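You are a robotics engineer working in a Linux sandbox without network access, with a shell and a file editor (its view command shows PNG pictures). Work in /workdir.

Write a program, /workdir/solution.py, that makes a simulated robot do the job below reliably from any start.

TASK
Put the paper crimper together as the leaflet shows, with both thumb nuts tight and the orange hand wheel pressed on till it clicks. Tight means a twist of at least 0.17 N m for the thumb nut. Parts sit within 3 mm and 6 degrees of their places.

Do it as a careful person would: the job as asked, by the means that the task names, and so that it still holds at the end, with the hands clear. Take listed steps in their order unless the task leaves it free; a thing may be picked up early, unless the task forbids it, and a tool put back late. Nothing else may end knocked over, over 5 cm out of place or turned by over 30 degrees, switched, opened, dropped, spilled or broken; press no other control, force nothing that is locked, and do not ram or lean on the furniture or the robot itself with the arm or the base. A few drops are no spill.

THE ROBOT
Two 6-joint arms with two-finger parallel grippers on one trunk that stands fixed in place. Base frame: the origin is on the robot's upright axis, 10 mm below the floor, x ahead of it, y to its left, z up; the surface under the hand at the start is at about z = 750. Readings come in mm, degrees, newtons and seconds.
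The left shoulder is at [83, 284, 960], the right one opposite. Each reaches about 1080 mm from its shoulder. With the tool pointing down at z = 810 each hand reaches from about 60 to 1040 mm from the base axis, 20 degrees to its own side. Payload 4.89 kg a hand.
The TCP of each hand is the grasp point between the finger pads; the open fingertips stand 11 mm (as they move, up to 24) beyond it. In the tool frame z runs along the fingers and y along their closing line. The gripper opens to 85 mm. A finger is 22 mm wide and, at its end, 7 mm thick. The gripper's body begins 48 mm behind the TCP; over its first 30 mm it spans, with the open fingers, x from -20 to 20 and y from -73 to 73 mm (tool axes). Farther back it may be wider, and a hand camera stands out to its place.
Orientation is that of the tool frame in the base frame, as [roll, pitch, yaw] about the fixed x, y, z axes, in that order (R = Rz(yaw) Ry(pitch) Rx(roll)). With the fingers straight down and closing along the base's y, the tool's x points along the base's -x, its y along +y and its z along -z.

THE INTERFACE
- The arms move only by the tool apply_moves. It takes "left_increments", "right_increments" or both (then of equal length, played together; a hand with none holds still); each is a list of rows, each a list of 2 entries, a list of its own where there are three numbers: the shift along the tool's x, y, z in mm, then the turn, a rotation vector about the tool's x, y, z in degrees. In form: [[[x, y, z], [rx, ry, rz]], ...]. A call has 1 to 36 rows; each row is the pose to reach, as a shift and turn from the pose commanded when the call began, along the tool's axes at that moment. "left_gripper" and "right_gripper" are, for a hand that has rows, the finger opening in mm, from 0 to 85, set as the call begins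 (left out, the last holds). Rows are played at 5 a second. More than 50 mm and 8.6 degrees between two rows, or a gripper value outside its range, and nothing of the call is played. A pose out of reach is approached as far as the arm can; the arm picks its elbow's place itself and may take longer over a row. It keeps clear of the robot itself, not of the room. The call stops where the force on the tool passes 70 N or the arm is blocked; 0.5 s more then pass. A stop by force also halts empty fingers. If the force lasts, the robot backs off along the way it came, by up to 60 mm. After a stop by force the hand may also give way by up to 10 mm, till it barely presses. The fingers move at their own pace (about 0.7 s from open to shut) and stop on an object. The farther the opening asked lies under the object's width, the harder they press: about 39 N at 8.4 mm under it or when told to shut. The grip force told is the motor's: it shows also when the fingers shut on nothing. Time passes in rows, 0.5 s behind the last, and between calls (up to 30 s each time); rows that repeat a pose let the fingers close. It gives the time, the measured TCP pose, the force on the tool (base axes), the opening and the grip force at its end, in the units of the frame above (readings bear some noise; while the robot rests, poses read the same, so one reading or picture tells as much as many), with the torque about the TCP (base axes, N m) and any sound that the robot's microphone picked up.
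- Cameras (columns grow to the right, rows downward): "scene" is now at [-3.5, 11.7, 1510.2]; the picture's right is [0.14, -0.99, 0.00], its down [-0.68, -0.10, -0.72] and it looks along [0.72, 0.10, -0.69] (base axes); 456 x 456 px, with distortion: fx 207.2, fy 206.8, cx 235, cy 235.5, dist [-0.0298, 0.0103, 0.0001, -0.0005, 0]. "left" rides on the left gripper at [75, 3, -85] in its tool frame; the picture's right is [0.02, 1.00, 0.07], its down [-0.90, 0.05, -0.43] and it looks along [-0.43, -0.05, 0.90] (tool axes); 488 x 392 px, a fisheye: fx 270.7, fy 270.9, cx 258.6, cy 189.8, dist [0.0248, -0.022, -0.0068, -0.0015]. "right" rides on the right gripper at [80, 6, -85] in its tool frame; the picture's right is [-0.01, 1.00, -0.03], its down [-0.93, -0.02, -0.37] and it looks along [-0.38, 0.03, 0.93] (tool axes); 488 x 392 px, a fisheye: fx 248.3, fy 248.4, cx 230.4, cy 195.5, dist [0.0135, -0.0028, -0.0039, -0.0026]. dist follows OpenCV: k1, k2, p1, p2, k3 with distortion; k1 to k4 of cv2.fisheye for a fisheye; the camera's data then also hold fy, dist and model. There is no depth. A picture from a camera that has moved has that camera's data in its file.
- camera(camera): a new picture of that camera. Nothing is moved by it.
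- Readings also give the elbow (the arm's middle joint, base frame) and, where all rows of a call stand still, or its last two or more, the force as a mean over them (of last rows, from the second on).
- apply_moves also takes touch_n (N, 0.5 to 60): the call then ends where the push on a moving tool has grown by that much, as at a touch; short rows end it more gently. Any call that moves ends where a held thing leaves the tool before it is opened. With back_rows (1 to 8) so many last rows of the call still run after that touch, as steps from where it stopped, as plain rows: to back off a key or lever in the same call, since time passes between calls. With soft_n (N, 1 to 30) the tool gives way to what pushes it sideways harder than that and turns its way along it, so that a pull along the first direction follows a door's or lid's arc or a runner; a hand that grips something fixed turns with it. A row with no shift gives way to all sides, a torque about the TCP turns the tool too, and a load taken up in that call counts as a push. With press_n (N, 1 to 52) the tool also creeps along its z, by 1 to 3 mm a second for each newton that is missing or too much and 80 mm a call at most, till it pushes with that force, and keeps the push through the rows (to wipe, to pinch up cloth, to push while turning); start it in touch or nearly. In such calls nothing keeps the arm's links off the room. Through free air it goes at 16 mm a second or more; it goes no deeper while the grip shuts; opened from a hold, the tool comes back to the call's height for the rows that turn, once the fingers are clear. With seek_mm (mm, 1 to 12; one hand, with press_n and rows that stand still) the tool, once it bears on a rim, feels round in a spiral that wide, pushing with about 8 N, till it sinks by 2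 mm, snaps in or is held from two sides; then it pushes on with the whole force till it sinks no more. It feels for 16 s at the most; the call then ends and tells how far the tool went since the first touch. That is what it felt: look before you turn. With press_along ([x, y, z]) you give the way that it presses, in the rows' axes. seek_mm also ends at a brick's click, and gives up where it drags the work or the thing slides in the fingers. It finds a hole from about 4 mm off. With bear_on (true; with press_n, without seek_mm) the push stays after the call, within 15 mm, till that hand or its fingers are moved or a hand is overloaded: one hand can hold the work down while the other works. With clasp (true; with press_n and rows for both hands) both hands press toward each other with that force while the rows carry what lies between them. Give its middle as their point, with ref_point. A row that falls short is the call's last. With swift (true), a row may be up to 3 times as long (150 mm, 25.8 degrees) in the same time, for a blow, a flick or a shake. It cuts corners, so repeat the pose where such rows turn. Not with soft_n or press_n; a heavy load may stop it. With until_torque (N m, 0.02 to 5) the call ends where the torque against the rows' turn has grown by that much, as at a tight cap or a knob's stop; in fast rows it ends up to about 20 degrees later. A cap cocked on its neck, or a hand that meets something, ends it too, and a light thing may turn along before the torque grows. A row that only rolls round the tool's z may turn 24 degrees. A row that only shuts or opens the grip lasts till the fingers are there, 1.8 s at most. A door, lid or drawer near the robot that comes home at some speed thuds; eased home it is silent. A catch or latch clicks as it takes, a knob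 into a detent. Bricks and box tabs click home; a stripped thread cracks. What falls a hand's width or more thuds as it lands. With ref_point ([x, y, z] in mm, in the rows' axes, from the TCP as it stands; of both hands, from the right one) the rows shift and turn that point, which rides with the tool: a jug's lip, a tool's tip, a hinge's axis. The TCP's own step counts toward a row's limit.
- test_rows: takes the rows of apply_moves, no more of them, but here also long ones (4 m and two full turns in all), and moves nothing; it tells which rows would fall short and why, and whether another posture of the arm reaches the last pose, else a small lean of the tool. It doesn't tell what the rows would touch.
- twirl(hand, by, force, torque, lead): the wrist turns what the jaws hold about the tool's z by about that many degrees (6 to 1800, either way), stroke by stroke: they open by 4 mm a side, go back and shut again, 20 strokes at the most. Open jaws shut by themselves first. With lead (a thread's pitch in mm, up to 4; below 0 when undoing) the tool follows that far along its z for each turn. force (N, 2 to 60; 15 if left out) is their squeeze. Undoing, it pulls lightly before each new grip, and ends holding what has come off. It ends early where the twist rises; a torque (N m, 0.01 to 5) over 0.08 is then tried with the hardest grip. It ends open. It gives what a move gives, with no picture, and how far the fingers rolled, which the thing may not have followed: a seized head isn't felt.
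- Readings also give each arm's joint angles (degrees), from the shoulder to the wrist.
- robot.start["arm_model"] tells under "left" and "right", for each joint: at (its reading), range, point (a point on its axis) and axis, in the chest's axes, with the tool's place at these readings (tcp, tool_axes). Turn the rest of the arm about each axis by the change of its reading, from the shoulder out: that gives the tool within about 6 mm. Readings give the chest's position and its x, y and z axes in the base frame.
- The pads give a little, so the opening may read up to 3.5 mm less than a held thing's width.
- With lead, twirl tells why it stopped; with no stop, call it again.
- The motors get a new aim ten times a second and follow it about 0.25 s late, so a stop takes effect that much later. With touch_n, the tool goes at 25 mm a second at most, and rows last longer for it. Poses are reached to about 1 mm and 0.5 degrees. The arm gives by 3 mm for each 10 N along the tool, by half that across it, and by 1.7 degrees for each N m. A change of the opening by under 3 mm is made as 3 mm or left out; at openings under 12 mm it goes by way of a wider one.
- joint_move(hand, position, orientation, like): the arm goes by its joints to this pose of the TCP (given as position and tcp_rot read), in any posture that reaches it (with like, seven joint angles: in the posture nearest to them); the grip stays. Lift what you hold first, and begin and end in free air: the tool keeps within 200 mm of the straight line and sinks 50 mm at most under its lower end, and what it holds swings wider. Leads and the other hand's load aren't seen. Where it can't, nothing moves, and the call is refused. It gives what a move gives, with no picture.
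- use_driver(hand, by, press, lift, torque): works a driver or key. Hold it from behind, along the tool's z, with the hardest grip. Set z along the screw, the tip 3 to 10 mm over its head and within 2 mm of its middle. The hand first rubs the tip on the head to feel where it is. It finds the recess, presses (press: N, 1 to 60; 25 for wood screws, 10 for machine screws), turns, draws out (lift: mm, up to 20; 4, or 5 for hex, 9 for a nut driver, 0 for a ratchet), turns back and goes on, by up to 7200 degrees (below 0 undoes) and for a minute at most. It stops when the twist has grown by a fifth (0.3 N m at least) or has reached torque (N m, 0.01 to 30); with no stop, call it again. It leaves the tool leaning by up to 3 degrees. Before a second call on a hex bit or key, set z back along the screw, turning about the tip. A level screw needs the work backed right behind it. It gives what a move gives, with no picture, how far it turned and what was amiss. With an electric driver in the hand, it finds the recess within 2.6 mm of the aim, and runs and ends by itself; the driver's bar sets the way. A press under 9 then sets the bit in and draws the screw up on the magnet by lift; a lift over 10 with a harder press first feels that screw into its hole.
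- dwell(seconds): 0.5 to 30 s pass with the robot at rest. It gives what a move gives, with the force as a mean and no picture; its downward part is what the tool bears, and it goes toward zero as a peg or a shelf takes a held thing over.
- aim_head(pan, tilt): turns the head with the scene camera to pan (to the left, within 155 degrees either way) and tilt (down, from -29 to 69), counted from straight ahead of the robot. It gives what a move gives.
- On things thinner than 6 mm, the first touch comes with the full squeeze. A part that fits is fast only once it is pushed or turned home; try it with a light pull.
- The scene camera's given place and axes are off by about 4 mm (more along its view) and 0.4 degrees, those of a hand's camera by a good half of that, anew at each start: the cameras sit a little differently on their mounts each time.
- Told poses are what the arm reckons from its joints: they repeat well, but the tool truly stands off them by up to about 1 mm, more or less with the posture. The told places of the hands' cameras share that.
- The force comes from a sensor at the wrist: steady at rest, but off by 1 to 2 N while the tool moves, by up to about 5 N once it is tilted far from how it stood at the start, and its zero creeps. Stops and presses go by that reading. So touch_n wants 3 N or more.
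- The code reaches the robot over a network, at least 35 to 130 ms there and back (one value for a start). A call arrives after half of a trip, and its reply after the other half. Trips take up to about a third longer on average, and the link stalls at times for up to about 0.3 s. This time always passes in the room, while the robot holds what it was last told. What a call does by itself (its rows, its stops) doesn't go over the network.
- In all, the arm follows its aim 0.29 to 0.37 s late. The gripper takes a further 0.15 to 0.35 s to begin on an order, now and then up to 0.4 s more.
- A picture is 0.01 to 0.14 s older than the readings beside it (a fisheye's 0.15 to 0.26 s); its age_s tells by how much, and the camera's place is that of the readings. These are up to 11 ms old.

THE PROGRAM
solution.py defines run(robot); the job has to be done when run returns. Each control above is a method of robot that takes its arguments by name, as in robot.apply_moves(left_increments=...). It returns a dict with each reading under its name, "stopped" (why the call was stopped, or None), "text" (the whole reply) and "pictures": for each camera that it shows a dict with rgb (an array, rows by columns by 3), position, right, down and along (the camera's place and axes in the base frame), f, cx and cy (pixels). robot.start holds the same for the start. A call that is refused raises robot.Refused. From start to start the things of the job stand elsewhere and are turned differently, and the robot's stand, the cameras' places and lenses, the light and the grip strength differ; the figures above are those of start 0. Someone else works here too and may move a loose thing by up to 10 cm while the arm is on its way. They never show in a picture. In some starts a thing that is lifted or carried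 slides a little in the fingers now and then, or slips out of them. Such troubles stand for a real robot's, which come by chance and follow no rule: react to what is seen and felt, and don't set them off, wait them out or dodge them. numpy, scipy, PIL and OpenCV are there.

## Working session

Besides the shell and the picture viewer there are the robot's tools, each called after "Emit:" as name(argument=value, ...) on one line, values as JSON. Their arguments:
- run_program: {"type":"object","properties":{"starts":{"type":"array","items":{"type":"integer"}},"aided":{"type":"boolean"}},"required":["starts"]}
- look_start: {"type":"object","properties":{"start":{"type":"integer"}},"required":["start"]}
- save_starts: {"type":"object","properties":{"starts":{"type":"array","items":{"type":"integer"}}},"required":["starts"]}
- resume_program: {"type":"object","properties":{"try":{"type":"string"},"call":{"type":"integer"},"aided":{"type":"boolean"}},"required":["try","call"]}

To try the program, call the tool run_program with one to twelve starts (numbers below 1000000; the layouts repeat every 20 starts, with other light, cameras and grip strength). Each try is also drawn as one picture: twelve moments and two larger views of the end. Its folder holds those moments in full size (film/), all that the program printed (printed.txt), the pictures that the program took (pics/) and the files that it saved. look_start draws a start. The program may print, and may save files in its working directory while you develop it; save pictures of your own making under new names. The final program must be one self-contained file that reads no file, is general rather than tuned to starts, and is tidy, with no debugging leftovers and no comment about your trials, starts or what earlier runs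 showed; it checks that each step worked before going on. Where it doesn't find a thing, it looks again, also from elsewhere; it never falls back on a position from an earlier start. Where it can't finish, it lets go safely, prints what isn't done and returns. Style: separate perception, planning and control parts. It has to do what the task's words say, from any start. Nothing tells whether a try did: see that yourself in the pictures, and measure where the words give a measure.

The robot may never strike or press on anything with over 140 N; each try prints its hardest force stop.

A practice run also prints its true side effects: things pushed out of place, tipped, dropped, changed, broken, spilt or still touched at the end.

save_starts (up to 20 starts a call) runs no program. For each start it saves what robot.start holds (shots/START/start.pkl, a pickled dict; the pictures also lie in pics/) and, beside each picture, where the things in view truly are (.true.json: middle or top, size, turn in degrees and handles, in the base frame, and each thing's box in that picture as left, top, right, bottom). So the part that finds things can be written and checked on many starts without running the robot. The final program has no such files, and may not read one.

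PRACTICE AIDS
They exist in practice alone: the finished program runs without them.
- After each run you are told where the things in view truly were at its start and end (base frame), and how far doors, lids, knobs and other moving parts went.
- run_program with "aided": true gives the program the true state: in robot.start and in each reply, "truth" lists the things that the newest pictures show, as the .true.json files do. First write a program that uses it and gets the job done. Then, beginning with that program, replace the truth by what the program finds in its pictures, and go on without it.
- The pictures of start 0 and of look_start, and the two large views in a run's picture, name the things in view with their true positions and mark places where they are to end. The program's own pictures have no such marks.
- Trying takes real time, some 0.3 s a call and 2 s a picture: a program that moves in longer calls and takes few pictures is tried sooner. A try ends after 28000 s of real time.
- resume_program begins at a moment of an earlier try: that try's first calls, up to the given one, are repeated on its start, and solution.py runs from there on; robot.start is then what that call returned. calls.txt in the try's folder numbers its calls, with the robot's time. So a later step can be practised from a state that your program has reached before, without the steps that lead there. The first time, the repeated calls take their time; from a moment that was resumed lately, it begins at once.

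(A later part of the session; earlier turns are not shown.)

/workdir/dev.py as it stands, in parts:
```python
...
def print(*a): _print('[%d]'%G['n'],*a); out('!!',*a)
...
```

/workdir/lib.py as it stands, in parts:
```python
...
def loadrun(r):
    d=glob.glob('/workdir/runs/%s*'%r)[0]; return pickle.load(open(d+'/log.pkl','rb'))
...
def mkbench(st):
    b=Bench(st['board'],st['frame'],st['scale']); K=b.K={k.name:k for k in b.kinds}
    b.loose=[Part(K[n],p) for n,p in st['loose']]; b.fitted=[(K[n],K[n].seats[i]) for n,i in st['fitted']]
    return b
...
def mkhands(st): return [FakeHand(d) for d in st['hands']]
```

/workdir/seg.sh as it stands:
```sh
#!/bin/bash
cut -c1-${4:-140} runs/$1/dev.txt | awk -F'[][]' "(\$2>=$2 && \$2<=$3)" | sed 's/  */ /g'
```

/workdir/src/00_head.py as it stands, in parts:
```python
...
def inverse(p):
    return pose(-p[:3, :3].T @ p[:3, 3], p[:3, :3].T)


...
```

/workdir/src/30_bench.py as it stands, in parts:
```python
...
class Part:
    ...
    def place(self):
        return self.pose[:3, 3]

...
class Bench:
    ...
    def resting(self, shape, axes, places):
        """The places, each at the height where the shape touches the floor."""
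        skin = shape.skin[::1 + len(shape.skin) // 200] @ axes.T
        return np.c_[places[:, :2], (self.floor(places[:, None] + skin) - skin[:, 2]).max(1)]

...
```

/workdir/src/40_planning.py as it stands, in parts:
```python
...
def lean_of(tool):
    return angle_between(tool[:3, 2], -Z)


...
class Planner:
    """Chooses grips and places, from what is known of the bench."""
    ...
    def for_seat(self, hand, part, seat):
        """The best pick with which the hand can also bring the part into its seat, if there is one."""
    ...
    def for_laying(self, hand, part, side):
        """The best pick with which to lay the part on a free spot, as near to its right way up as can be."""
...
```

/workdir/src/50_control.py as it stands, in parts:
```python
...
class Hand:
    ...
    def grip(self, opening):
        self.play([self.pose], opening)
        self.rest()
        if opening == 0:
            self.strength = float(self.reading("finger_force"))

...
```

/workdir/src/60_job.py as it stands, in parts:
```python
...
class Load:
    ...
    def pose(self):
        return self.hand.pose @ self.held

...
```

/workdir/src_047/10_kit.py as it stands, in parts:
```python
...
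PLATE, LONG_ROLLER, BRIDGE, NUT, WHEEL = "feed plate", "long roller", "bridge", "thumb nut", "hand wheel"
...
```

```bash
cd /workdir && cat src/30_bench.py
```

```text
# ======================================================================================
# Perception: what lies where
# ======================================================================================

CELL = 2.5
LEVEL = [5, 5, 0.01, 0.01, 0.01, 5]  # the spread of a fit that stays on its level
FREE = [4, 4, 3, 6, 6, 8]  # and of one that may also rise and tilt
LEAST_SUPPORT = 0.5
TINT_WEIGHTS = np.float32([1, 1.5, 0.3])


def largest_patch(mask, points):
    """The rectangle round the mask's largest patch: its pose (x along it, toward the right) and its sides."""
    count, labels, stats, _ = cv2.connectedComponentsWithStats(np.uint8(ndimage.binary_opening(mask, iterations=2)))
    if count < 2:
        return None, (0, 0)
    patch = points[labels == 1 + stats[1:, cv2.CC_STAT_AREA].argmax()]
    middle, sides, angle = cv2.minAreaRect(np.float32(patch[:, :2]))
    yaw = (angle + 90 * (sides[1] > sides[0])) % 180 - 180
    return pose([*middle, patch[0, 2]], turn(yaw * Z)), sorted(sides, reverse=True)


def rough_layout(view, height):
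    """The blue board's and the purple frame's rough poses from the head's picture, if it shows them."""
    points = lattice(np.arange(150, 1100, 4), np.arange(-800, 800, 4), [height])[:, :, 0]
    tints = view.tints(points)
    board, sides = largest_patch((tints[..., 0] < -0.15) & view.shows(points), points)
    if not (520 < sides[0] < 760 and 240 < sides[1] < 420):
        return None
    on_board = (np.abs(carry(inverse(board), points)[..., :2]) < np.array(sides) / 2).all(-1)
    frame, _ = largest_patch(on_board & (tints[..., 1] < np.median(tints[on_board, 1]) + PURPLE[1][1]), points)
    return None if frame is None else (board, frame)


def find_frame(views, near, scales, lifts, widely):
    """The frame's fit and scale, sought round a place: first by its colour, then by its edges."""
    points = near + lattice(np.arange(-200, 200, CELL), np.arange(-200, 200, CELL), [10])[:, :, 0]
    purple, seen = np.zeros((2, *points.shape[:2]))
    for view in views:
        shown, greenness = view.shows(points), view.tints(points)[..., 1]
        if shown.any():
            purple += shown & (greenness < np.median(greenness[shown]) + PURPLE[1][1])
            seen += shown
    base, _ = largest_patch(ndimage.binary_closing(purple > 0.6 * seen, iterations=2), points)
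    if base is None:
        return None, None
    steps, angles = ((-20, 0, 20), fenced(-30, 30, 2.5)) if widely else ([0], fenced(-6, 6, 2))
    starts = [base @ pose((x, y + 14, 0), turn(angle * Z)) for x, y, angle in itertools.product(steps, steps, angles)]
    starts += [start @ pose(-28 * Y, turn(180 * Z)) for start in starts]
    shifts = lattice(fenced(-10, 10, 2), fenced(-10, 10, 2), np.array(lifts) - 10).reshape(-1, 3)
    trials = [(start[:3, :3], start[:3, 3] + shifts) for start in starts]
    spread = [5, 5, np.ptp(lifts) + 0.01, 0.01, 0.01, 5]
    fits = [(match(frame_shape().scaled(k), views, trials, spread, 8 if widely else 1), k) for k in scales]
    return max(fits, key=lambda entry: entry[0].support)


def within(colour, tints):
    return ((colour[:, 0] < tints) & (tints < colour[:, 1])).all(-1)


class Part:
    """A loose part; if it is caught on its way into a seat, with that seat."""

    def __init__(self, kind, place, seat=None):
        self.kind, self.pose, self.seat = kind, place, seat

    @property
    def place(self):
        return self.pose[:3, 3]

    @property
    def body(self):
        return self.kind.shape, self.pose


class Clutter:
    """A map from above of what stands out in colour from the board, the table and the frame's base."""

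    def __init__(self, bench, views):
        local = lattice(np.arange(-480, 480, CELL), np.arange(-230, 260, CELL), [0])[:, :, 0]
        self.points = carry(bench.board, local)
        self.points[..., 2] = bench.floor(self.points) + 7
        self.outside = outside = bench.past_edge(self.points)
        over_base = bench.over_base(self.points)
        total, weights = np.zeros(outside.shape), 0.3
        for view in views:
            steepness = unit(view.eye - self.points)[..., 2]
            shown = steepness > 0.5
            shown[shown.copy()] = view.shows(self.points[shown])
            tints = view.tints(self.points) * TINT_WEIGHTS
            grounds = [tints[shown & ground] for ground in (outside < -10, (outside > 10) & (outside < 40))]
            gaps = [np.linalg.norm(tints - np.median(ground, 0), axis=-1) for ground in grounds if len(ground) > 50]
            if (shown & over_base).sum() > 50:
                gaps.append(np.linalg.norm(tints - np.median(tints[shown & over_base], 0), axis=-1) + ~over_base)
            if gaps:
                total = total + shown * steepness ** 2 * np.clip((np.min(gaps, 0) - 0.12) / 0.2, 0, 1)
                weights = weights + shown * steepness ** 2
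        # Long streaks are the leaflet and the edges of the board and the table.
        self.level = cv2.morphologyEx(np.float32(total / weights), cv2.MORPH_TOPHAT, np.ones((101, 1)))

    def erase(self, shape, place):
        local, eye = carry(inverse(place), self.points), carry(inverse(place), place[:3, 3] + 1e4 * Z)
        self.level[ndimage.binary_dilation(shape.hides(eye, local, 1.01), iterations=2)] = 0

    def seeds(self, kind):
        """Places and yaws at which a patch has about this kind's size, the likeliest first."""
        count = math.ceil(kind.shape.reach / CELL) + 6
        cells = lattice(*[np.arange(-count, count + 1) * CELL] * 2, [0])[:, :, 0]
        yaws, responses = np.arange(0, 180, 6 if kind.long else 180), []
        for yaw in yaws:
            outside = (kind.shape.distance(cells @ turn(yaw * Z)) if kind.long
                       else np.linalg.norm(cells, axis=-1) - kind.size[:2].mean() / 2)
            core, rim = outside < 0, (outside > 7) & (outside < 14)
            responses.append(cv2.filter2D(self.level, -1, np.float32(core / core.sum() - 0.7 * rim / rim.sum())))
        best, ways = np.max(responses, 0), np.argmax(responses, 0)
        peaks = (best > 0.35) & (best == ndimage.maximum_filter(best, 9))
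        order = np.argsort((self.outside > 15)[peaks] - best[peaks])
        return list(zip(self.points[peaks][order], yaws[ways[peaks][order]]))


class Hull:
    """A map in space of where all views show a colour, as far as they see past what is known."""

    STEP, CORNER = 4.0, np.array([-340, -180, -8])

    def __init__(self, bench, views, colour):
        self.board = bench.board
        self.cells = self.CORNER + self.STEP * lattice(range(170), range(83), range(31))
        points = carry(bench.board, self.cells)
        fits = []
        for view in views:
            tints, (board, table) = view.picture.tints, bench.ground_tints(view)
            mask = within(colour, tints - board) & (np.linalg.norm((tints - table) * TINT_WEIGHTS, axis=-1) > 0.2)
            pixels = view.project(points).reshape(len(points), -1, 2)
            fits.append(sample(np.uint8(mask), pixels).reshape(points.shape[:3]))
        likely = np.sum(fits, 0) > 1
        points, votes, voters = points[likely], 0, 1
        for view, fit in zip(views, fits):
            explained = ~view.past(bench.bodies_like(colour)).shows(view.eye + 3 * (points - view.eye))
            telling = view.past(bench.bodies()).shows(points) & ~(fit[likely] & explained)
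            votes, voters = votes + telling * np.where(fit[likely], 1, -1.5), voters + telling
        self.level = np.zeros(likely.shape)
        self.level[likely] = np.maximum(votes / voters, 0) ** 2

    def trials(self, shape, count=500):
        """Places, each with ways in which the shape fills the map there, found by jostling it about."""
        chance = np.random.default_rng(0)
        probes = chance.uniform(shape.lo - 14, shape.hi + 14, (4000, 3))
        probes = np.vstack([probes[shape.distance(probes) < 0][:80], probes[shape.distance(probes) > 7][:80]])
        weights = np.where(shape.distance(probes) < 0, 1, -1)

        def filling(places, turns):
            points = places[:, None] + probes @ turns.as_matrix().transpose(0, 2, 1)
            return weights @ ndimage.map_coordinates(self.level, ((points - self.CORNER) / self.STEP).T, order=1)

        lumps = ndimage.gaussian_filter(self.level, 1) - ndimage.gaussian_filter(self.level, 4)
        odds = np.maximum(lumps, 0.01).ravel() ** 6
        places = self.cells.reshape(-1, 3)[chance.choice(len(odds), count, p=odds / odds.sum())]
        turns, best = Rotation.from_quat(chance.normal(size=(count, 4))), np.zeros(count)
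        for size in np.geomspace(8, 0.7, 150):
            new_places = places + chance.normal(0, size, (count, 3))
            new_turns = Rotation.from_rotvec(chance.normal(0, size * (shape.reach > 28) / 40, (count, 3))) * turns
            scores = filling(new_places, new_turns)
            better = scores > best
            places[better], best[better] = new_places[better], scores[better]
            turns = Rotation.from_quat(np.where(better[:, None], new_turns.as_quat(), turns.as_quat()))
        shifts = lattice(*[fenced(-4.5, 4.5, 1.5)] * 3).reshape(-1, 3)
        left = best > 0.6 * best.max()
        while left.any():
            seed = places[np.argmax(best * left)]
            group = np.flatnonzero(left & (np.linalg.norm(places - seed, axis=1) < shape.reach))
            left[group] = False
            ways = [(self.board[:3, :3] @ turns[i].as_matrix(), carry(self.board, places[i] + shifts)) for i in group]
            yield carry(self.board, seed), ways


class Bench:
    """What is known of the board, the frame with the parts fitted so far, and the loose parts."""

    def __init__(self, board, frame, scale):
        self.board, self.frame, self.scale = board, frame, scale
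        self.kinds = kit(scale)
        self.board_shape, self.frame_shape = board_shape().scaled(scale), frame_shape().scaled(scale)
        self.loose, self.fitted = [], []
        self.mistaken = []  # places where a part was, or only seemed to be

    def assembly(self):
        return [(self.frame_shape, self.frame)] + [(kind.shape, self.frame @ seat) for kind, seat in self.fitted]

    def bodies(self, but=None):
        return self.assembly() + [part.body for part in self.loose if part is not but]

    def bodies_like(self, colour):
        colours = [PURPLE] + [kind.colour for kind, _ in self.fitted] + [part.kind.colour for part in self.loose]
        return list(itertools.compress(self.bodies(), within(colour[:2], np.mean(colours, 2)[:, :2])))

    def skin(self, but=None):
        """Points spread over all that stands on the board."""
        return np.vstack([carry(place, shape.skin) for shape, place in self.bodies(but)]
                         + [carry(self.board, rest.skin(3)) for rest in self.board_shape.solids[1:]])

    def forget(self, part):
        self.loose.remove(part)
        self.mistaken.append(part.place)

    def missing(self, kind):
        known = [part.kind for part in self.loose] + [fitted for fitted, _ in self.fitted]
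        return len(kind.seats) - known.count(kind)

    def past_edge(self, points):
        """How far points lie outside the board, seen from above."""
        return (np.abs(carry(inverse(self.board), points)[..., :2]) - BOARD_HALF * self.scale).max(-1)

    def over_base(self, points):
        base = self.frame_shape.solids[0]
        return base.distance(carry(inverse(self.frame), points) * (1, 1, 0) + 6 * Z) < 0

    def floor(self, points):
        """The height of the frame's base, the board or the table under each point."""
        return (self.board[2, 3] + self.over_base(points) * self.frame_shape.solids[0].hi[2]
                - (self.past_edge(points) > 0) * BOARD_THICKNESS * self.scale)

    def resting(self, shape, axes, places):
        """The places, each at the height where the shape touches the floor."""
        skin = shape.skin[::1 + len(shape.skin) // 200] @ axes.T
        return np.c_[places[:, :2], (self.floor(places[:, None] + skin) - skin[:, 2]).max(1)]

    def best_views(self, views, place, part=None):
        """The nearest views that show a place, with all else that is known as blocking their sight."""
        views = [view.past(self.bodies(part)) for view in views if unit(view.eye - place)[2] > 0.45]
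        probes = place + lattice((-8, 8), (-8, 8), [6]).reshape(-1, 3)
        views = [view for view in views if view.shows(probes).mean() > 0.4]
        return sorted(views, key=lambda view: np.linalg.norm(view.eye - place))[:4]

    def ground_tints(self, view):
        """The board's and the table's usual tint in this view."""
        points = carry(self.board, lattice(fenced(-360, 360, 15), fenced(-195, 195, 15), [0]).reshape(-1, 3))
        tints, shown, outside = view.tints(points), view.shows(points), self.past_edge(points)
        return [np.median(tints[ground & shown if (ground & shown).any() else ground], 0)
                for ground in (outside < -10, outside > 10)]

    def has_colour(self, colour, views, place):
        probes = place + lattice(*[fenced(-6, 6, 3)] * 2, (-2, 2)).reshape(-1, 3)
        return within(colour, np.mean([view.tints(probes).mean(0) - self.ground_tints(view)[0] for view in views], 0))

    def _frame_fit(self, views, start, radii):
        views = [view.past((kind.shape, start @ seat) for kind, seat in self.fitted) for view in views]
        return Fit(self.frame_shape, views, refine(self.frame_shape, views, start, LEVEL, radii))

    def track_frame(self, views):
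        """Takes the frame's pose anew. Tells whether the views show it."""
        fit = self._frame_fit(views, self.frame, (5, 3, 2, 2, 1.5))
        if fit.support < 0.6:
            found, _ = find_frame(views, self.frame[:3, 3], [self.scale], [0], widely=True)
            if found is not None:
                fit = max(fit, self._frame_fit(views, found.pose, (5, 3, 2, 2, 1.5)), key=lambda f: f.support)
        log('frame', self, fit)
        if fit.support > LEAST_SUPPORT:
            self.frame = fit.pose
        return fit.support > LEAST_SUPPORT

    def frame_stands(self, view):
        """Whether the view shows the frame, or the bridge once that hides it, where it was last measured."""
        bodies, names = self.assembly(), [kind.name for kind, _ in self.fitted]
        shape, place = bodies.pop(1 + names.index(BRIDGE) if BRIDGE in names else 0)
        views = [view.past(bodies)]
        fit = Fit(shape, views, refine(shape, views, place, LEVEL, (5, 3, 2, 1.5)))
        log('stands', fit.support, *gap(fit.pose, place))
        return fit.support > 0.55 and max(gap(fit.pose, place)) < 2.3

    def is_seated(self, kind, seat, views):
        """Whether the views show such a part in this seat, with both its ends all the way in."""
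        others = [(self.frame_shape, self.frame)] + [(k.shape, self.frame @ s) for k, s in self.fitted if s is not seat]
        views = [view.past(others) for view in views]
        fit = Fit(kind.shape, views, refine(kind.shape, views, self.frame @ seat, [3] * 6))
        distance, angle = gap(fit.pose, self.frame @ seat)
        ends = np.array([kind.shape.lo * X, kind.shape.hi * X])
        short = (carry(seat, ends) - carry(inverse(self.frame) @ fit.pose, ends)) @ kind.way
        log('seated', kind, fit, self.frame, seat, short.max(), len(self.fitted))
        return fit.support > 0.55 and distance < 3 and angle < 5 and short.max() < 2.6

    def seek_at_seat(self, kind, seat, views):
        """Looks for a part that is caught on its way into this seat, or lies askew on it. It is then taken first."""
        if not self.missing(kind) or any(part.seat is seat for part in self.loose):
            return
        aside = fenced(-15, 15, 1.5) if kind.long else [0]
        shifts = lattice(aside, aside, [0]).reshape(-1, 1, 3) - fenced(0, kind.lead + 4, 1.5)[:, None] * kind.way
        places = carry(self.frame, seat[:3, 3] + shifts.reshape(-1, 3))
        trials = [(turn(2 * yaw * Z) @ (self.frame @ seat)[:3, :3], places) for yaw in aside]
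        fit = match(kind.shape, [view.past(self.assembly()) for view in views], trials, FREE)
        log('at seat', fit.support, carry(inverse(self.frame @ seat), fit.pose[:3, 3]))
        if fit.support > 0.62:
            self.loose.insert(0, Part(kind, fit.pose, seat))

    def lies_there(self, part, view):
        """Whether the view shows the loose part where it was last measured."""
        views = [view.past(self.bodies(part))]
        fit = Fit(part.kind.shape, views, refine(part.kind.shape, views, part.pose, [0.3] * 6))
        log('lies', fit.support, *gap(fit.pose, part.pose))
        return fit.support > part.kind.least_in_fingers

    def update(self, views):
        """Checks the loose parts that the views show, and seeks those that are missing."""
        for part in list(self.loose):
            own = self.best_views(views, part.place, part)
            if len(own) > 1:
                fit = self._right_way_round(part.kind, own, self._refit(part, own))
                nearest = Fit(part.kind.shape, own[:1], fit.pose)
                log('check', part, fit, nearest)
                place = self._bedded(part.kind, own, fit.pose)
                if min(fit.support, nearest.support + 0.07) > LEAST_SUPPORT and gap(place, part.pose)[0] < 3:
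                    part.pose = place
                else:
                    self.forget(part)
        wanted = sorted(filter(self.missing, self.kinds), key=lambda kind: -kind.size[0] * kind.size[1])
        if wanted:
            clutter = Clutter(self, [view.past(self.assembly()) for view in views])
            for part in self.loose:
                clutter.erase(*part.body)
            for thorough in (False, True):
                for kind in filter(self.missing, wanted):
                    self._seek(kind, views, clutter, thorough)

    def _refit(self, part, views):
        """The part's fit where it is taken to be or, if that is a poor one, close by."""
        shape = part.kind.shape
        fit = Fit(shape, views, refine(shape, views, part.pose, FREE))
        if fit.support > 0.72:
            return fit
        places = part.place + lattice(fenced(-8, 8, 1), fenced(-8, 8, 1), [0]).reshape(-1, 3)
        close_by = match(shape, views, [(turn(yaw * Z) @ part.pose[:3, :3], places) for yaw in (-3, 0, 3)], FREE, 1)
        return close_by if close_by.support > fit.support + 0.05 else fit

    def _bedded(self, kind, views, place):
        """The pose let down onto the board, its rests or the table, where it is all but that."""
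        skin = carry(place, kind.shape.skin)
        heights = skin[:, 2] - self.floor(skin)
        local = carry(inverse(self.board), skin)
        for rest in self.board_shape.solids[1:]:
            over = (rest.distance(local * (1, 1, 0) + Z) < -0.3) & (local[:, 2] > rest.hi[2] - 3)
            heights[over] = local[over, 2] - rest.hi[2]
        level = turn(heading(place[:3, 0]) * Z)[:, :2]
        rises = np.c_[np.ones(len(skin)), np.radians(np.cross(skin - place[:3, 3], Z)) @ level]
        lowest = linprog(X, -rises, heights, bounds=[(None, None), (0, 0) if kind.roller else (-6, 6), (-6, 6)]).x
        rested = moved(place, lowest[0] * Z, level @ lowest[1:])
        change = np.abs(carry(rested, kind.shape.skin) - skin).max()
        log('bed', kind, place, rested, change)
        if change > 3.5 + 0.03 * kind.shape.reach or np.abs(rested[2, :3]).max() < 0.985:
            return place
        return refine(kind.shape, views, rested, LEVEL, (2, 2, 1.5))

    def _seek(self, kind, views, clutter, thorough):
        """Takes each clear fit for a part; a thorough search then makes do with the best of the others."""
        doubtful = []
        for seed, trials, at_any_angle in self._candidates(kind, views, clutter, thorough):
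            own = self.best_views(views, seed)
            if not self.missing(kind) or len(own) < 2 or not self.has_colour(kind.colour, own, seed):
                continue
            fit = self._right_way_round(kind, own, match(kind.shape, own, trials, FREE, 10 if at_any_angle else 3))
            log('seek', kind, seed, thorough + at_any_angle, fit)
            support = fit.support - 0.06 * at_any_angle
            if support < LEAST_SUPPORT or self._is_other_roller(kind, own, fit.pose):
                continue
            part = Part(kind, self._bedded(kind, own, fit.pose))
            if self._has_no_room(part):
                continue
            if support > (0.62 if kind.roller else 0.68):
                self.loose.append(part)
                clutter.erase(*part.body)
            else:
                mistakes = sum(np.linalg.norm(part.place - place) < 12 for place in self.mistaken)
                doubtful.append((support - 0.03 * mistakes, part))
        support, part = max(doubtful, key=lambda entry: entry[0], default=(0, None))
        if thorough and self.missing(kind) and support > LEAST_SUPPORT:
            self.loose.append(part)

    def _candidates(self, kind, views, clutter, thorough):
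        """Places to look at, the ways in which the part may lie there, and whether these are at any angle."""
        for seed, yaw in clutter.seeds(kind)[:5 if kind.long else 14]:
            yield seed, self._trials(kind, seed, yaw, thorough), False
        if thorough and self.missing(kind):
            for seed, trials in Hull(self, views, kind.colour).trials(kind.shape):
                yield seed, trials, True

    def _trials(self, kind, seed, yaw, thorough):
        """The ways in which the part may lie near the seed; thorough ones are also on other faces and on things."""
        yaws = [yaw + end + d for end in (0, 180) for d in fenced(-10, 10, 2)] if kind.long else range(0, 360, 15)
        level = []
        for face, angle in itertools.product(kind.faces if thorough else kind.faces[:1], yaws):
            axes = self.board[:3, :3] @ turn(angle * Z) @ face
            if not any(kind.alike(axes, other) for other in level):
                level.append(axes)
        leans = [0 * Z]
        if not kind.long and abs(self.past_edge(seed) - 4) < 12:
            outward = unit([self.past_edge(seed + axis) - self.past_edge(seed) for axis in (X, Y, Z)])
            leans += [angle * np.cross(Z, outward) for angle in (14, 28, 42)]
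        along, across = (27, 7.5) if kind.roller else (9, 7.5) if kind.long else (6, 6)
        shifts = lattice(fenced(-along, along, 1.5), fenced(-across, across, 1.5), [0]).reshape(-1, 3)
        places = carry(pose(seed, self.board[:3, :3] @ turn(yaw * Z)), shifts)
        lifts = fenced(0, 15 if thorough else 7.5 * kind.long, 2.5)
        for lean, axes in itertools.product(leans, level):
            low = self.resting(kind.shape, turn(lean) @ axes, places)
            yield turn(lean) @ axes, np.vstack([low + lift * Z for lift in lifts])

    def _right_way_round(self, kind, views, fit):
        """Parts look much the same upside down or end for end, so both ways are tried."""
        if kind.roller:
            long_end_ahead = max(fit.pose, fit.pose @ spin(180 * Z), key=lambda p: self._shaft_goes_on(views, p))
            return Fit(kind.shape, views, long_end_ahead)
        bulk = kind.shape.solids[0]
        other = fit.pose @ pose(bulk.lo + bulk.hi, turn(180 * Y))
        if kind.alike(fit.pose[:3, :3], other[:3, :3]):
            return fit
        return max(fit, Fit(kind.shape, views, refine(kind.shape, views, other, FREE)), key=lambda f: f.evidence)

    def _is_other_roller(self, kind, views, place):
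        in_doubt = kind.roller and all(self.missing(other) for other in self.kinds if other.roller)
        return in_doubt and (self._shaft_goes_on(views, place) > 0.68) != (kind.name == LONG_ROLLER)

    def _has_no_room(self, part):
        """Whether the part would lie in the floor or in something else."""
        skin = carry(part.pose, part.kind.shape.skin)
        overlaps = [shape.distance(carry(inverse(place), skin)).min() for shape, place in self.bodies()]
        overlaps.append(part.kind.shape.distance(carry(inverse(part.pose), self.skin())).min())
        return min(overlaps) < -4.5 or np.percentile(skin[:, 2] - self.floor(skin), 3) < -4.5

    def _shaft_goes_on(self, views, place):
        """How much the stretch that only the long roller has looks like shaft, not like what is beside it (0 to 1)."""
        stretch = carry(place, self.scale * fenced(SHORT_END + 4, LONG_END - 3, 1)[:, None] * X)
        shaft = stretch - 18 * self.scale * place[:3, 0]
        votes = []
        for view in views:
            aside = 9 * unit(np.cross(place[:3, 0], view.eye - stretch[0]))
            others = np.median(view.tints(shaft), 0), view.tints(stretch + aside), view.tints(stretch - aside)
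            to_shaft, *to_sides = (np.linalg.norm((view.tints(stretch) - o) * (1, 1, 0.25), axis=1) for o in others)
            votes += list((1 - to_shaft / (np.min(to_sides, 0) + to_shaft + 1e-6))[view.shows(stretch)])
        return float(np.median(votes)) if votes else 0.0
```

```bash
cd /workdir && cat > t73.py <<'E'
exec(open('lib.py').read())
D=loadrun(sys.argv[1]); lo,hi=int(sys.argv[2]),int(sys.argv[3]); ims=[]
for v in D['views']:
    if lo<=v['n']<=hi:
        im=np.ascontiguousarray(v['pic']['rgb']).astype(np.uint8).copy(); cv2.putText(im,str(v['n']),(5,20),0,.7,(255,255,0),2); ims.append(cv2.resize(im,(488,392)))
while len(ims)%3: ims.append(ims[0]*0)
cv2.imwrite('o.png',np.vstack([np.hstack(ims[i:i+3]) for i in range(0,len(ims),3)])[...,::-1])
E
python t73.py 049_start901 555 657
```

```text
(no output)
```

View /workdir/o.png

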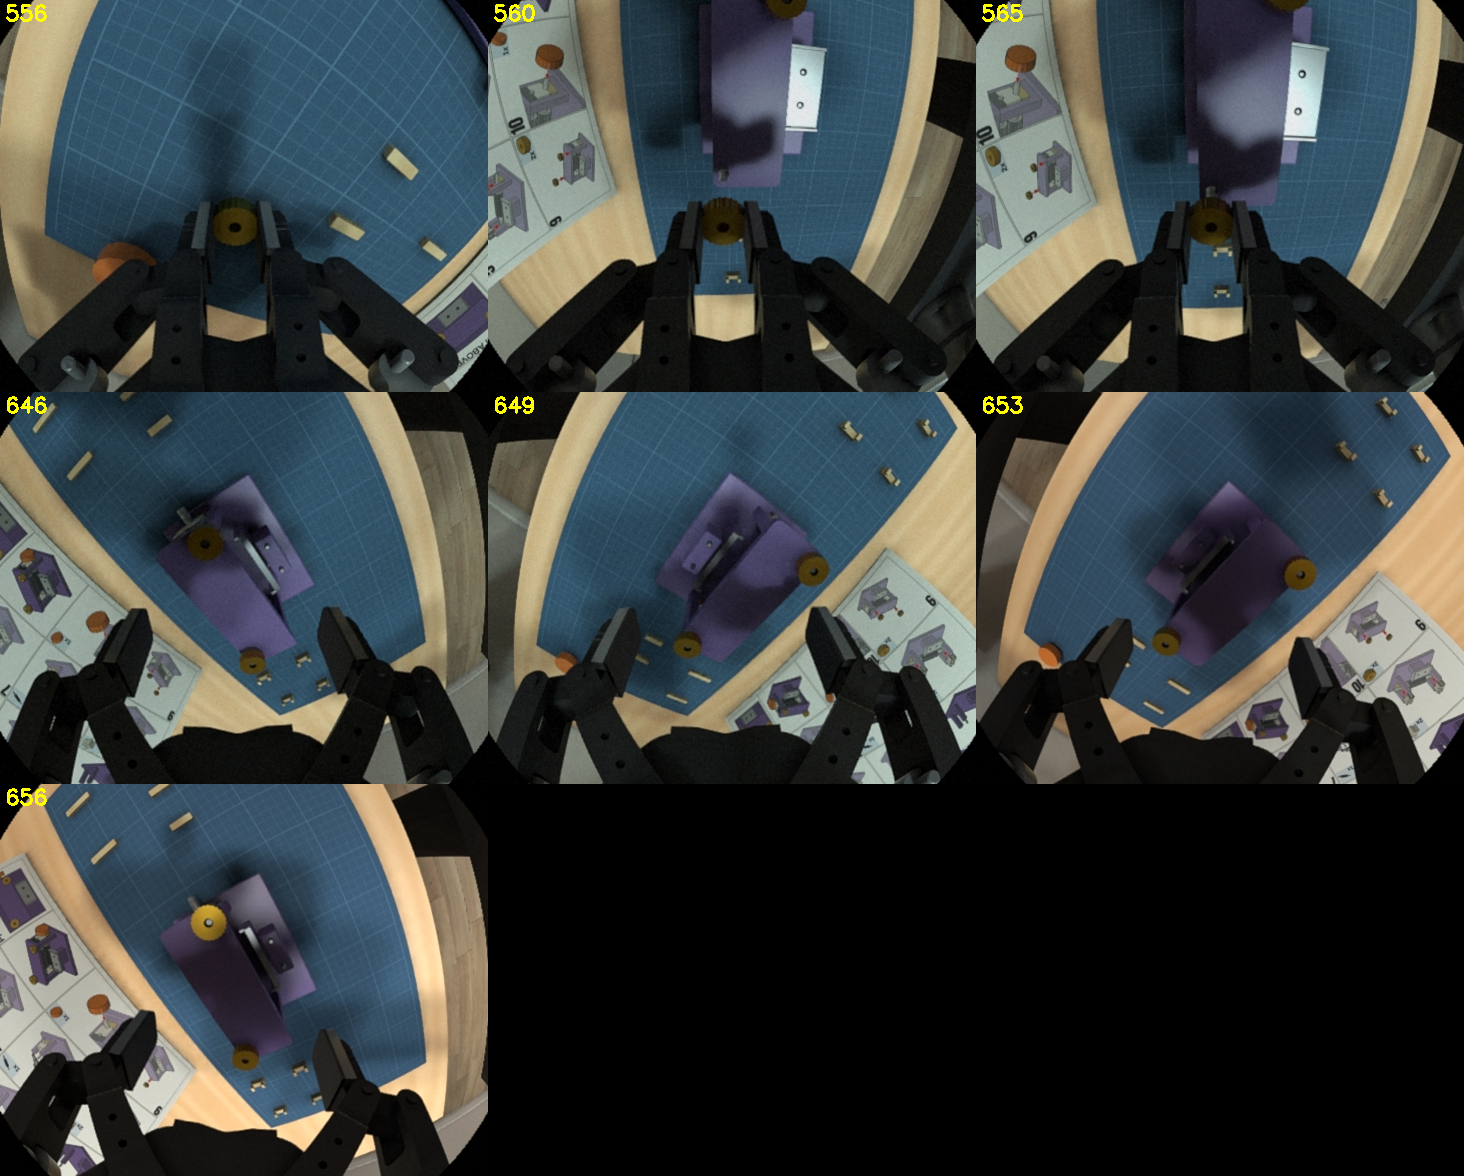

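```bash
cd /workdir && ./seg.sh 049_start901 757 1010 170 | grep -v " seek \| bed \| at seat" | head -90
```

```text
[770] lies 0.55 0.34 0.05
[772] TAKE feed plate left [482.7 2.1 775.8] lean 15 hold [-12. 0. 8.9] open 83 w 69.0/69.1 err [ 0. -0.3 -0.3] LAY
[778] ATTEMPT feed plate t 1502.0 cpu 134
[794] lies 0.84 0.25 0.08
[796] TAKE feed plate left [358.7 232.2 765.6] lean 0 hold [ 0. -0. 8.9] open 83 w 69.0/69.1 err [ 0.5 0.3 -0.1] LAY
[802] ATTEMPT feed plate t 1540.9 cpu 142
[814] lies 0.81 0.31 0.23
[816] TAKE feed plate left [359.3 231.6 765.6] lean 0 hold [12. -0. 8.9] open 83 w 69.0/69.1 err [-0.5 -0.3 -0.7] LAY
[822] ATTEMPT feed plate t 1579.4 cpu 151
[834] lies 0.90 0.42 0.16
[836] TAKE feed plate left [358.2 231.3 765.6] lean 0 hold [-12. 0. 8.9] open 83 w 69.0/69.1 err [-0.1 0. -0.3] LAY
[842] ATTEMPT feed plate t 1617.6 cpu 159
[854] lies 0.86 0.47 0.11
[856] TAKE feed plate left [358.4 231.7 765.6] lean 0 hold [ 0. -0. 8.9] open 83 w 69.0/69.1 err [ 0.5 0.5 -0.1] LAY
[862] ATTEMPT feed plate t 1657.7 cpu 167
[875] lies 0.85 0.54 0.13
[877] TAKE feed plate left [358.7 231.9 765.6] lean 15 hold [-0. -0. 8.9] open 83 w 69.0/69.1 err [ 0.1 0.5 -0.1] LAY
[883] ATTEMPT feed plate t 1695.6 cpu 176
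[895] lies 0.86 0.59 0.06
[897] TAKE feed plate left [358.9 231.2 765.6] lean 15 hold [-0. 0. 8.9] open 83 w 69.0/69.1 err [-0.3 -0. -0.7] LAY
[903] ATTEMPT feed plate t 1733.6 cpu 184
[915] lies 0.85 0.52 0.08
[917] TAKE feed plate left [359.1 231.8 765.6] lean 15 hold [12. -0. 8.9] open 83 w 69.0/69.1 err [ 0.2 -0.4 0.2] LAY
[923] ATTEMPT feed plate t 1771.5 cpu 192
[935] lies 0.90 0.49 0.11
[937] TAKE feed plate left [359.1 231.4 765.6] lean 15 hold [-12. 0. 8.9] open 83 w 69.0/69.1 err [-0.4 -0.5 -0.1] LAY
[943] ATTEMPT feed plate t 1810.3 cpu 201
[955] lies 0.86 0.65 0.05
[957] TAKE feed plate left [358.6 232.1 765.6] lean 15 hold [-0. 0. 8.9] open 83 w 69.0/69.1 err [-0.5 -0.1 -0.3] LAY
[963] ATTEMPT feed plate t 1849.9 cpu 211
[976] lies 0.89 0.30 0.17
[978] closed 0.00 69.08
[980] !! feed plate: the fingers did not close on it squarely
[980] ATTEMPT feed plate t 1880.7 cpu 221
[987] frame [-11.7 4.1] 1.8 sup 0.73
[1002] check hand wheel [ 373.6 -292.7 758.9] sup 0.95 0.94 [ 0.8 -1.5 -1.4] [0.6 0.3 0. ]
[1006] !! Not finished: the feed plate could not be fitted. Still to be fitted: feed plate, hand wheel.
```

```bash
cd /workdir && ./seg.sh 049_start214 740 900 220 | grep -v " seek \| bed \| at seat" | head -60; grep -h "twist " runs/049_*/dev.txt | grep -v twirl | cut -c1-170 | sed 's/  */ /g'
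```

```text
[741] TAKE hand wheel right [ 457.2 -193.9 757.1] lean 25 hold [ 0. 0. 19.1] open 54 w 40.0/40.4 err [-0.3 -0.4 -0.8] 
[743] held hand wheel [-0.3 0.4 -0. ] [ 0. 0.1 -0. ] sup 0.81 w 40.0
[747] held hand wheel [0.8 0.1 0. ] [ 0. 0.3 -0. ] sup 0.75 w 40.0
[747] stands 0.87 2.36 0.63
[754] frame [-0.7 -0.1] 0.6 sup 0.77
[758] held hand wheel [0.2 0. 0. ] [ 0. 0.2 -0. ] sup 0.74 w 40.0
[763] held hand wheel [0.8 0.2 0. ] [-0. 0.1 0. ] sup 0.71 w 40.0
[772] insert hand wheel (0, 0) short 11.6 [ 1.2 -4.4 1. ]
[773] apply_moves 1516.8 ['the right tool went since the first touch: [1.4, -0.4, 1.9]', 'stopped in row 2 (right hand): the force on the tool passed its limit at 70 N (the readings are from after the stop); the comma
[773] !! hand wheel: the hand wheel has left the fingers
[773] ATTEMPT hand wheel t 1516.8 cpu 68
[776] apply_moves 1524.4 ['stopped in row 3 (right hand): the held thing left the tool; the commanded pose is now the measured one']
[776] !! hand wheel: the right hand was stopped: stopped in row 3 (right hand): the held thing left the tool; the commanded pose is now the measured one
[776] ATTEMPT hand wheel t 1524.4 cpu 68
[783] frame [-0.9 0.3] -0.3 sup 0.77
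[810] lies 0.75 0.61 0.05
[812] TAKE hand wheel right [539.1 -40.6 763.6] lean 30 hold [ 0. 0. 19.1] open 54 w 40.4/40.4 err [-0.4 -0.1 -0.2] 
[812] way up [ -6. -10.4 6. ]
[814] held hand wheel [-1. 0.3 -0. ] [-0. 0. 0.] sup 0.62 w 40.4
[818] held hand wheel [ 0.1 0.2 -0. ] [ 0. 0.1 -0. ] sup 0.76 w 40.4
[818] stands 0.88 1.88 0.54
[823] held hand wheel [-0.3 0.3 0. ] [-0. 0.1 0. ] sup 0.71 w 40.4
[828] insert hand wheel (0, 0) short -0.6 [ 1.1 -4.2 -0.3]
[829] press [ 8.6 0.9 -0.4] [-6. -0.8 1.2]
[830] press [12. 1. 0.] [-9.3 -2. 3.1]
[831] press [15.1 1.1 -0.5] [-12.7 -2.8 3.3]
[832] apply_moves 1621.4 ['heard: snap']
[832] press [17.8 0.5 0.4] [-16. -3.2 2.9]
[832] pressed 13.60 1.43
[844] frame [-0.1 0. ] 0.2 sup 0.74
[844] seated hand wheel sup 0.88 [ 0.5 -0.3 0.1] [0. 0. 0.1] 0.5
[543] twist 35.00 [0.03, 0.05, 0.07, 0.11, 0.11, 0.18, 0.21, 0.22, 0.2, 0.33, 0.27, 0.31] 27 30 [ 1.1 -1. 7.8]
[617] twist 34.70 [-0.07, 0.07, 0.07, 0.11, 0.11, 0.12, 0.15, 0.21, 0.21, 0.26, 0.3, 0.28, 0.41] 30 33 [-1.2 -1.5 7.7]
[544] twist 65.00 [0.07, 0.01, 0.02, 0.17, 0.23, 0.25, 0.31, 0.38] 22 27 [-0.5 0.6 10.3]
[620] twist 65.40 [0.09, 0.17, 0.13, 0.1, -0.02, 0.15, 0.22, 0.24, 0.22, 0.26, 0.28, 0.33] 23 36 [-1.2 -0.8 9.7]
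[557] twist 49.80 [0.05, 0.02, -0.01, -0.01, 0.12, 0.16, 0.14, 0.23, 0.23, 0.28, 0.34, 0.39] 23 28 [-1.1 1.2 8.1]
[633] twist 50.00 [-0.02, -0.02, -0.07, 0.05, 0.12, 0.23, 0.23, 0.21, 0.29, 0.3, 0.29, 0.32] 23 28 [-3.1 0.9 8.8]
[543] twist 93.70 [0.07, 0.09, 0.13, 0.15, 0.19, 0.27, 0.29, 0.38] 34 35 [-2.3 -1.5 13.6]
[619] twist 94.00 [0.16, 0.23, 0.2, 0.13, 0.1, 0.02, 0.09, 0.2, 0.21, 0.24, 0.27, 0.28, 0.34] 24 36 [ 0.4 -1.2 9.6]
[640] twist 56.90 [0.04, 0.06, 0.03, 0.0, -0.08, 0.07, 0.1, 0.1, 0.15, 0.21, 0.25, 0.22, 0.27, 0.3, 0.28] 20 27 [0.8 0.5 6.6]
[717] twist 57.00 [0.08, 0.01, -0.04, 0.1, 0.21, 0.24, 0.13, 0.3, 0.31, 0.31, 0.26] 26 32 [-1.6 1.9 8.8]
[517] twist 33.60 [0.24, 0.19, 0.18, 0.1, 0.11, 0.28, 0.23, 0.37, 0.43] 28 33 [-2. 0.7 11.6]
[589] twist 33.60 [0.12, 0.16, 0.16, 0.24, 0.24, 0.2, 0.15, 0.11, 0.08, 0.32, 0.28, 0.36, 0.32] 27 33 [-1.1 0.2 10.6]
[527] twist 52.90 [0.11, 0.08, 0.05, -0.02, 0.07, 0.12, 0.17, 0.21, 0.21, 0.27, 0.24, 0.29, 0.41] 27 31 [ 1.5 -2.1 11.6]
[646] twist 53.10 [0.04, 0.08, 0.04, 0.02, -0.0, 0.14, 0.16, 0.24, 0.22, 0.2, 0.3, 0.28, 0.24, 0.26, 0.22] 28 31 [-4.8 -2.7 11.2]
[555] twist 91.70 [0.12, 0.12, 0.16, 0.16, 0.12, 0.06, -0.03, -0.08, -0.03, 0.14, 0.18, 0.22, 0.26, 0.3, 0.34] 21 35 [ 1.3 -0.6 8.3]
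[627] twist 92.10 [0.02, -0.04, 0.03, 0.08, 0.16, 0.15, 0.22, 0.26, 0.22, 0.26, 0.32, 0.22, 0.34] 26 33 [ 1.7 -0.1 9.1]
[519] twist 81.20 [0.18, 0.2, 0.18, 0.26, 0.34, 0.34] 36 37 [-2.5 -2.5 12.9]
[628] twist 81.10 [0.26, 0.31, 0.35, 0.35] 36 37 [-3.2 -2.8 12.2]
[593] twist 56.20 [0.16, 0.14, 0.13, 0.12, 0.07, 0.02, -0.0, -0.05, 0.18, 0.18, 0.25, 0.29, 0.34, 0.43] 29 33 [ 1.4 -0.8 8.4]
[662] twist 55.20 [0.06, 0.12, 0.15, 0.2, 0.2, 0.24, 0.3, 0.36] 32 33 [-2.9 -2. 12.5]
[598] twist 67.00 [0.03, 0.01, -0.02, 0.01, 0.11, 0.16, 0.18, 0.22, 0.27, 0.27, 0.33, 0.38] 23 31 [ 0.3 -0.3 9.6]
[673] twist 66.60 [0.03, -0.01, -0.04, -0.05, 0.11, 0.16, 0.19, 0.19, 0.23, 0.22, 0.26, 0.33, 0.33] 24 30 [-2.1 -2.2 9.3]
[530] twist 72.80 [0.06, 0.12, 0.16, 0.16, 0.19, 0.25, 0.29, 0.3, 0.26] 25 30 [ 1.7 -2.2 7.4]
[606] twist 72.80 [-0.06, 0.04, 0.06, 0.04, 0.06, 0.04, 0.1, 0.28, 0.34, 0.18, 0.18, 0.18, 0.2, 0.18, 0.16] 21 27 [-0.9 -1.9 7.9]
[639] twist 72.80 [0.15, 0.13, 0.05, 0.03, -0.05, -0.0, 0.1, 0.2, 0.11, 0.21, 0.21, 0.3, 0.23, 0.32, 0.28] 21 38 [-1.3 -2.4 10.3]
```

```bash
cd /workdir && grep -H "insert hand wheel" runs/0[234]*/dev.txt | cut -c6-120 | sed 's/  */ /g; s/.dev.txt//' | awk '{ if ($0 ~ /\(0, 0\)/) { if ($8>3) print } else print }'; grep -h "insert hand wheel" runs/0[234]*/dev.txt | wc -l; grep "\[773\]" runs/049_start214/dev.txt; grep -H "passed its limit" runs/0[234]*/dev.txt | cut -c1-200; python t73.py 049_start214 740 784
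```

```text
022_start0:[468] insert hand wheel (0, 0) short 10.1 [-0.9 -1.7 -2.1]
022_start0:[469] insert hand wheel [-0.7 -0.1 -1.5] short -0.7 [-0.7 -1. -1.6]
025_start3:[494] insert hand wheel (0, 0) short 10.3 [ 2.7 -9.2 1.6]
025_start3:[495] insert hand wheel [-0.6 0.4 -0.9] short -0.6 [ 1.8 -8.5 1.3]
025_start4:[562] insert hand wheel (0, 0) short 9.9 [-3.6 -4.5 -0.6]
025_start4:[563] insert hand wheel [-2. 0.3 -1.2] short -1.9 [-2.5 -2.9 -0.8]
026_start7:[558] insert hand wheel (0, 0) short 10.1 [-6.7 -3.4 4.7]
026_start7:[559] insert hand wheel seek short -2.0 [-4.3 -0.4 4.1]
026_start9:[600] insert hand wheel (0, 0) short 9.8 [ 1.1 -3.9 0.1]
026_start9:[601] insert hand wheel seek short -0.7 [ 1.6 0.2 -0.6]
031_start10:[535] insert hand wheel (0, 0) short 10.3 [-1.6 -2.2 -1. ]
031_start10:[536] insert hand wheel seek short -1.5 [-0.9 -1. -1.1]
041_start14:[735] insert hand wheel (0, 0) short 9.6 [-1.1 -9.4 -6. ]
041_start14:[736] insert hand wheel seek short -1.4 [-1. -7.6 -6.4]
046_start13:[832] insert hand wheel (0, 0) short 9.1 [-2.6 -3.5 1.5]
046_start13:[833] insert hand wheel seek short -1.1 [-3.2 -2.2 2.3]
046_start17:[989] insert hand wheel (0, 0) short 4.0 [ 0.8 -4.5 -0.2]
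046_start8:[1007] insert hand wheel (0, 0) short 8.8 [-3.2 -6.7 -0.4]
046_start8:[1008] insert hand wheel seek short -2.2 [-3.4 -5.4 -0.6]
047_start34:[708] insert hand wheel (0, 0) short 9.9 [-0.1 -5.9 2.2]
047_start34:[709] insert hand wheel seek short -1.4 [ 0.3 -4.4 2.1]
047_start37:[765] insert hand wheel (0, 0) short 9.8 [-0.9 -6. 0.5]
047_start37:[766] insert hand wheel seek short -0.9 [-0.7 -4.1 0.1]
048_start21:[778] insert hand wheel (0, 0) short 8.8 [ 0.4 -3.6 -0.2]
048_start21:[779] insert hand wheel seek short -3.0 [-0.1 -1.8 -0.3]
048_start28:[681] insert hand wheel (0, 0) short 8.4 [ 0.7 -4.4 -0.2]
048_start28:[682] insert hand wheel seek short -3.2 [ 0.6 -1.7 -0.2]
049_start1015:[661] insert hand wheel (0, 0) short 7.9 [ 1.9 -5.4 0. ]
049_start1015:[662] insert hand wheel seek short -3.8 [ 1.9 -3.1 -0.6]
049_start214:[772] insert hand wheel (0, 0) short 11.6 [ 1.2 -4.4 1. ]
049_start709:[706] insert hand wheel (0, 0) short 8.5 [ 0.1 -2.1 -0.3]
049_start709:[707] insert hand wheel seek short -3.2 [ 0.3 -0.9 0.2]
68
[773]    apply_moves 1516.8 ['the right tool went since the first touch: [1.4, -0.4, 1.9]', 'stopped in row 2 (right hand): the force on the tool passed its limit at 70 N (the readings are from after the stop); the commanded pose is now the measured one']
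[773] !! hand wheel: the hand wheel has left the fingers
[773] ATTEMPT hand wheel t 1516.8 cpu 68
runs/031_start19/dev.txt:[518]    twirl 1058.5 ['stops so far: 1, the hardest at 70 N', 'stopped: the force on the tool passed its limit at 70 N (the readings are from after the stop); the commanded p
runs/033_start19/dev.txt:[518]    twirl 1075.3 ['stopped: the force on the tool passed its limit at 70 N (the readings are from after the stop); the commanded pose is now the measured one', 'fingers r
runs/034_start19/dev.txt:[522]    apply_moves 1057.7 ['heard: thud', 'stopped in row 2 (left hand): the force on the tool passed its limit at 414 N (the readings are from after the stop); the commande
runs/049_start214/dev.txt:[773]    apply_moves 1516.8 ['the right tool went since the first touch: [1.4, -0.4, 1.9]', 'stopped in row 2 (right hand): the force on the tool passed its limit at 70 N (th
```

View /workdir/o.png

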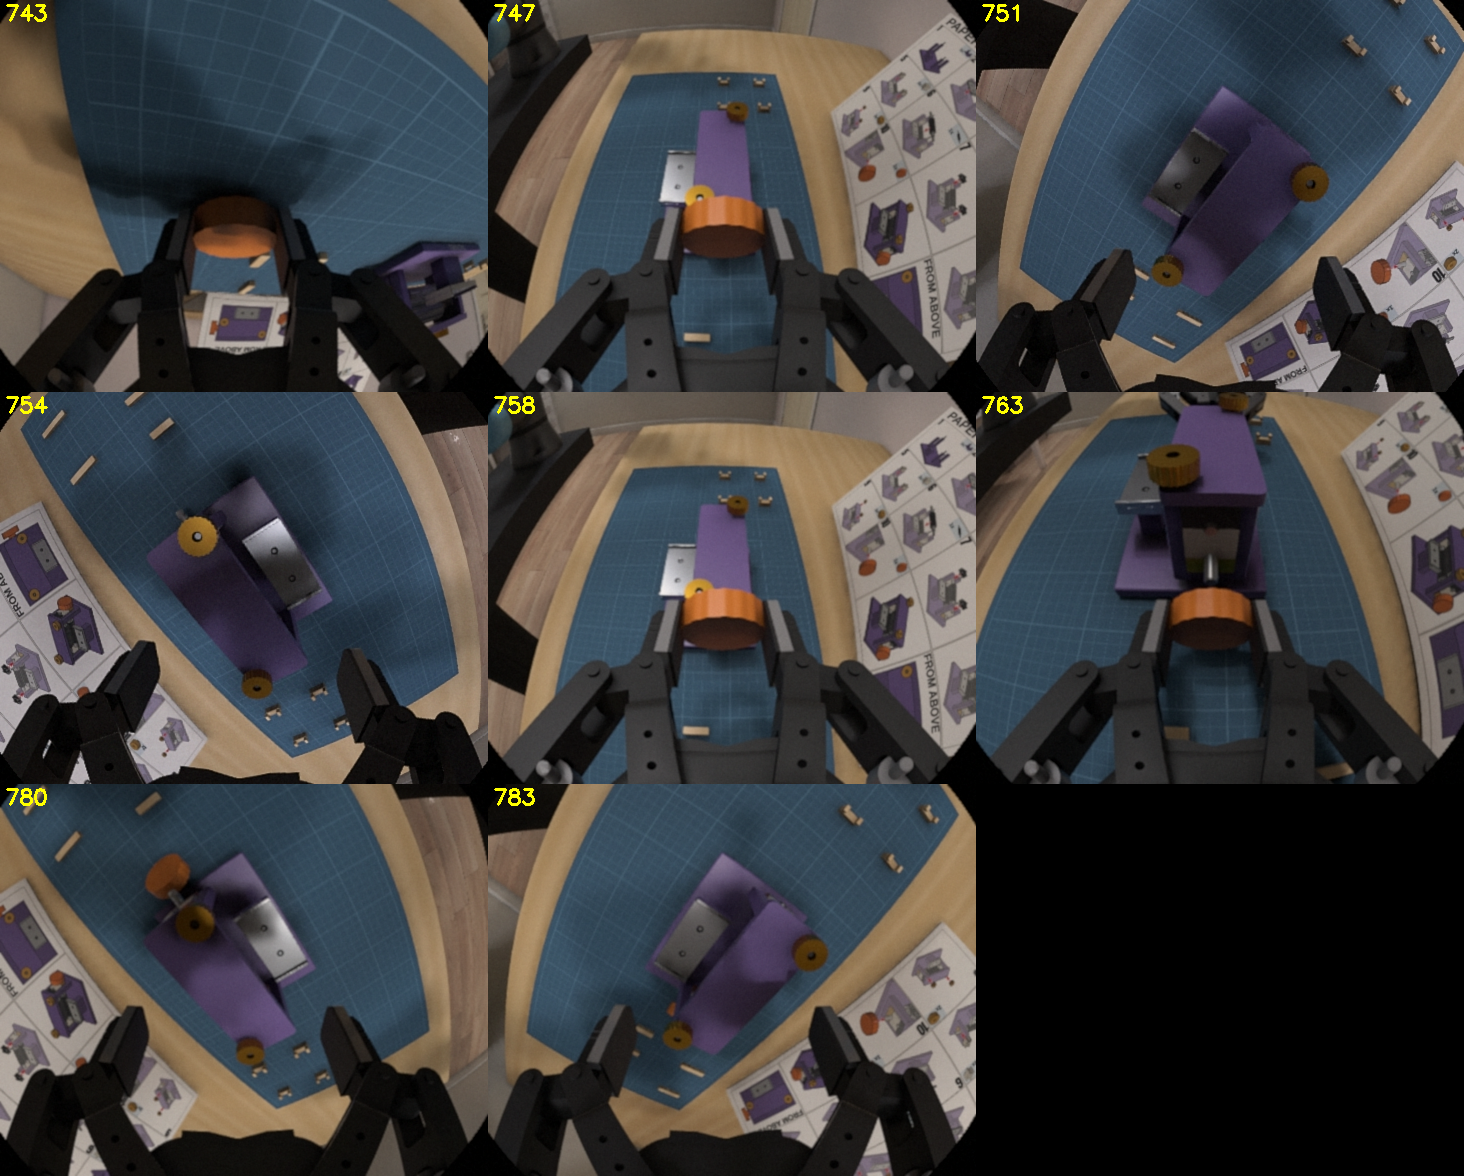

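```bash
cd /workdir && cat > t74.py <<'E'
exec(open('lib.py').read())
D=loadrun('049_start901')
for n in (735,778):
  st=D['states'][n]
  if n==735: st=[v for v in D['views'] if v['n']==770][0]['state']
  B=mkbench(st); P=Planner(B); H=mkhands(st)
  print(n,[(p.kind.name,p.place,p.pose[2,:3]) for p in B.loose])
  for part in B.loose:
    if part.kind.name!=PLATE: continue
    h=H[0]; t=time.time()
    print('seat',P.for_seat(h,part,part.kind.seats[0]))
    pk=P.for_laying(h,part,1)
    if pk: print('lay lean',lean_of(pk.tool),lean_of(pk.goal),'up',(pk.goal@inverse(pk.grip.tool))[2,:3],inverse(pk.grip.tool)[:3,3],time.time()-t)
    part.pose=pose(B.resting(part.kind.shape,B.board[:3,:3],part.place[None])[0],B.board[:3,:3])
    pk=P.for_seat(h,part,part.kind.seats[0]); print('flat ->',pk and (pk.grip.width,inverse(pk.grip.tool)[:3,3]))
E
python t74.py
```

```text
735 [('hand wheel', array([ 373.61, -292.69,  758.91]), array([-0., -0.,  1.]))]
778 [('hand wheel', array([ 373.61, -292.69,  758.91]), array([-0., -0.,  1.])), ('feed plate', array([358.77, 231.95, 764.88]), array([ 0.,  1., -0.]))]
seat None
lay lean 0.10000006566217519 0.008976172210549955 up [-0.  1.  0.] [ 0.  -0.   8.9] 4.635972023010254
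flat -> (69.08341569803285, array([ 0. ,  0. , 12.9]))
```

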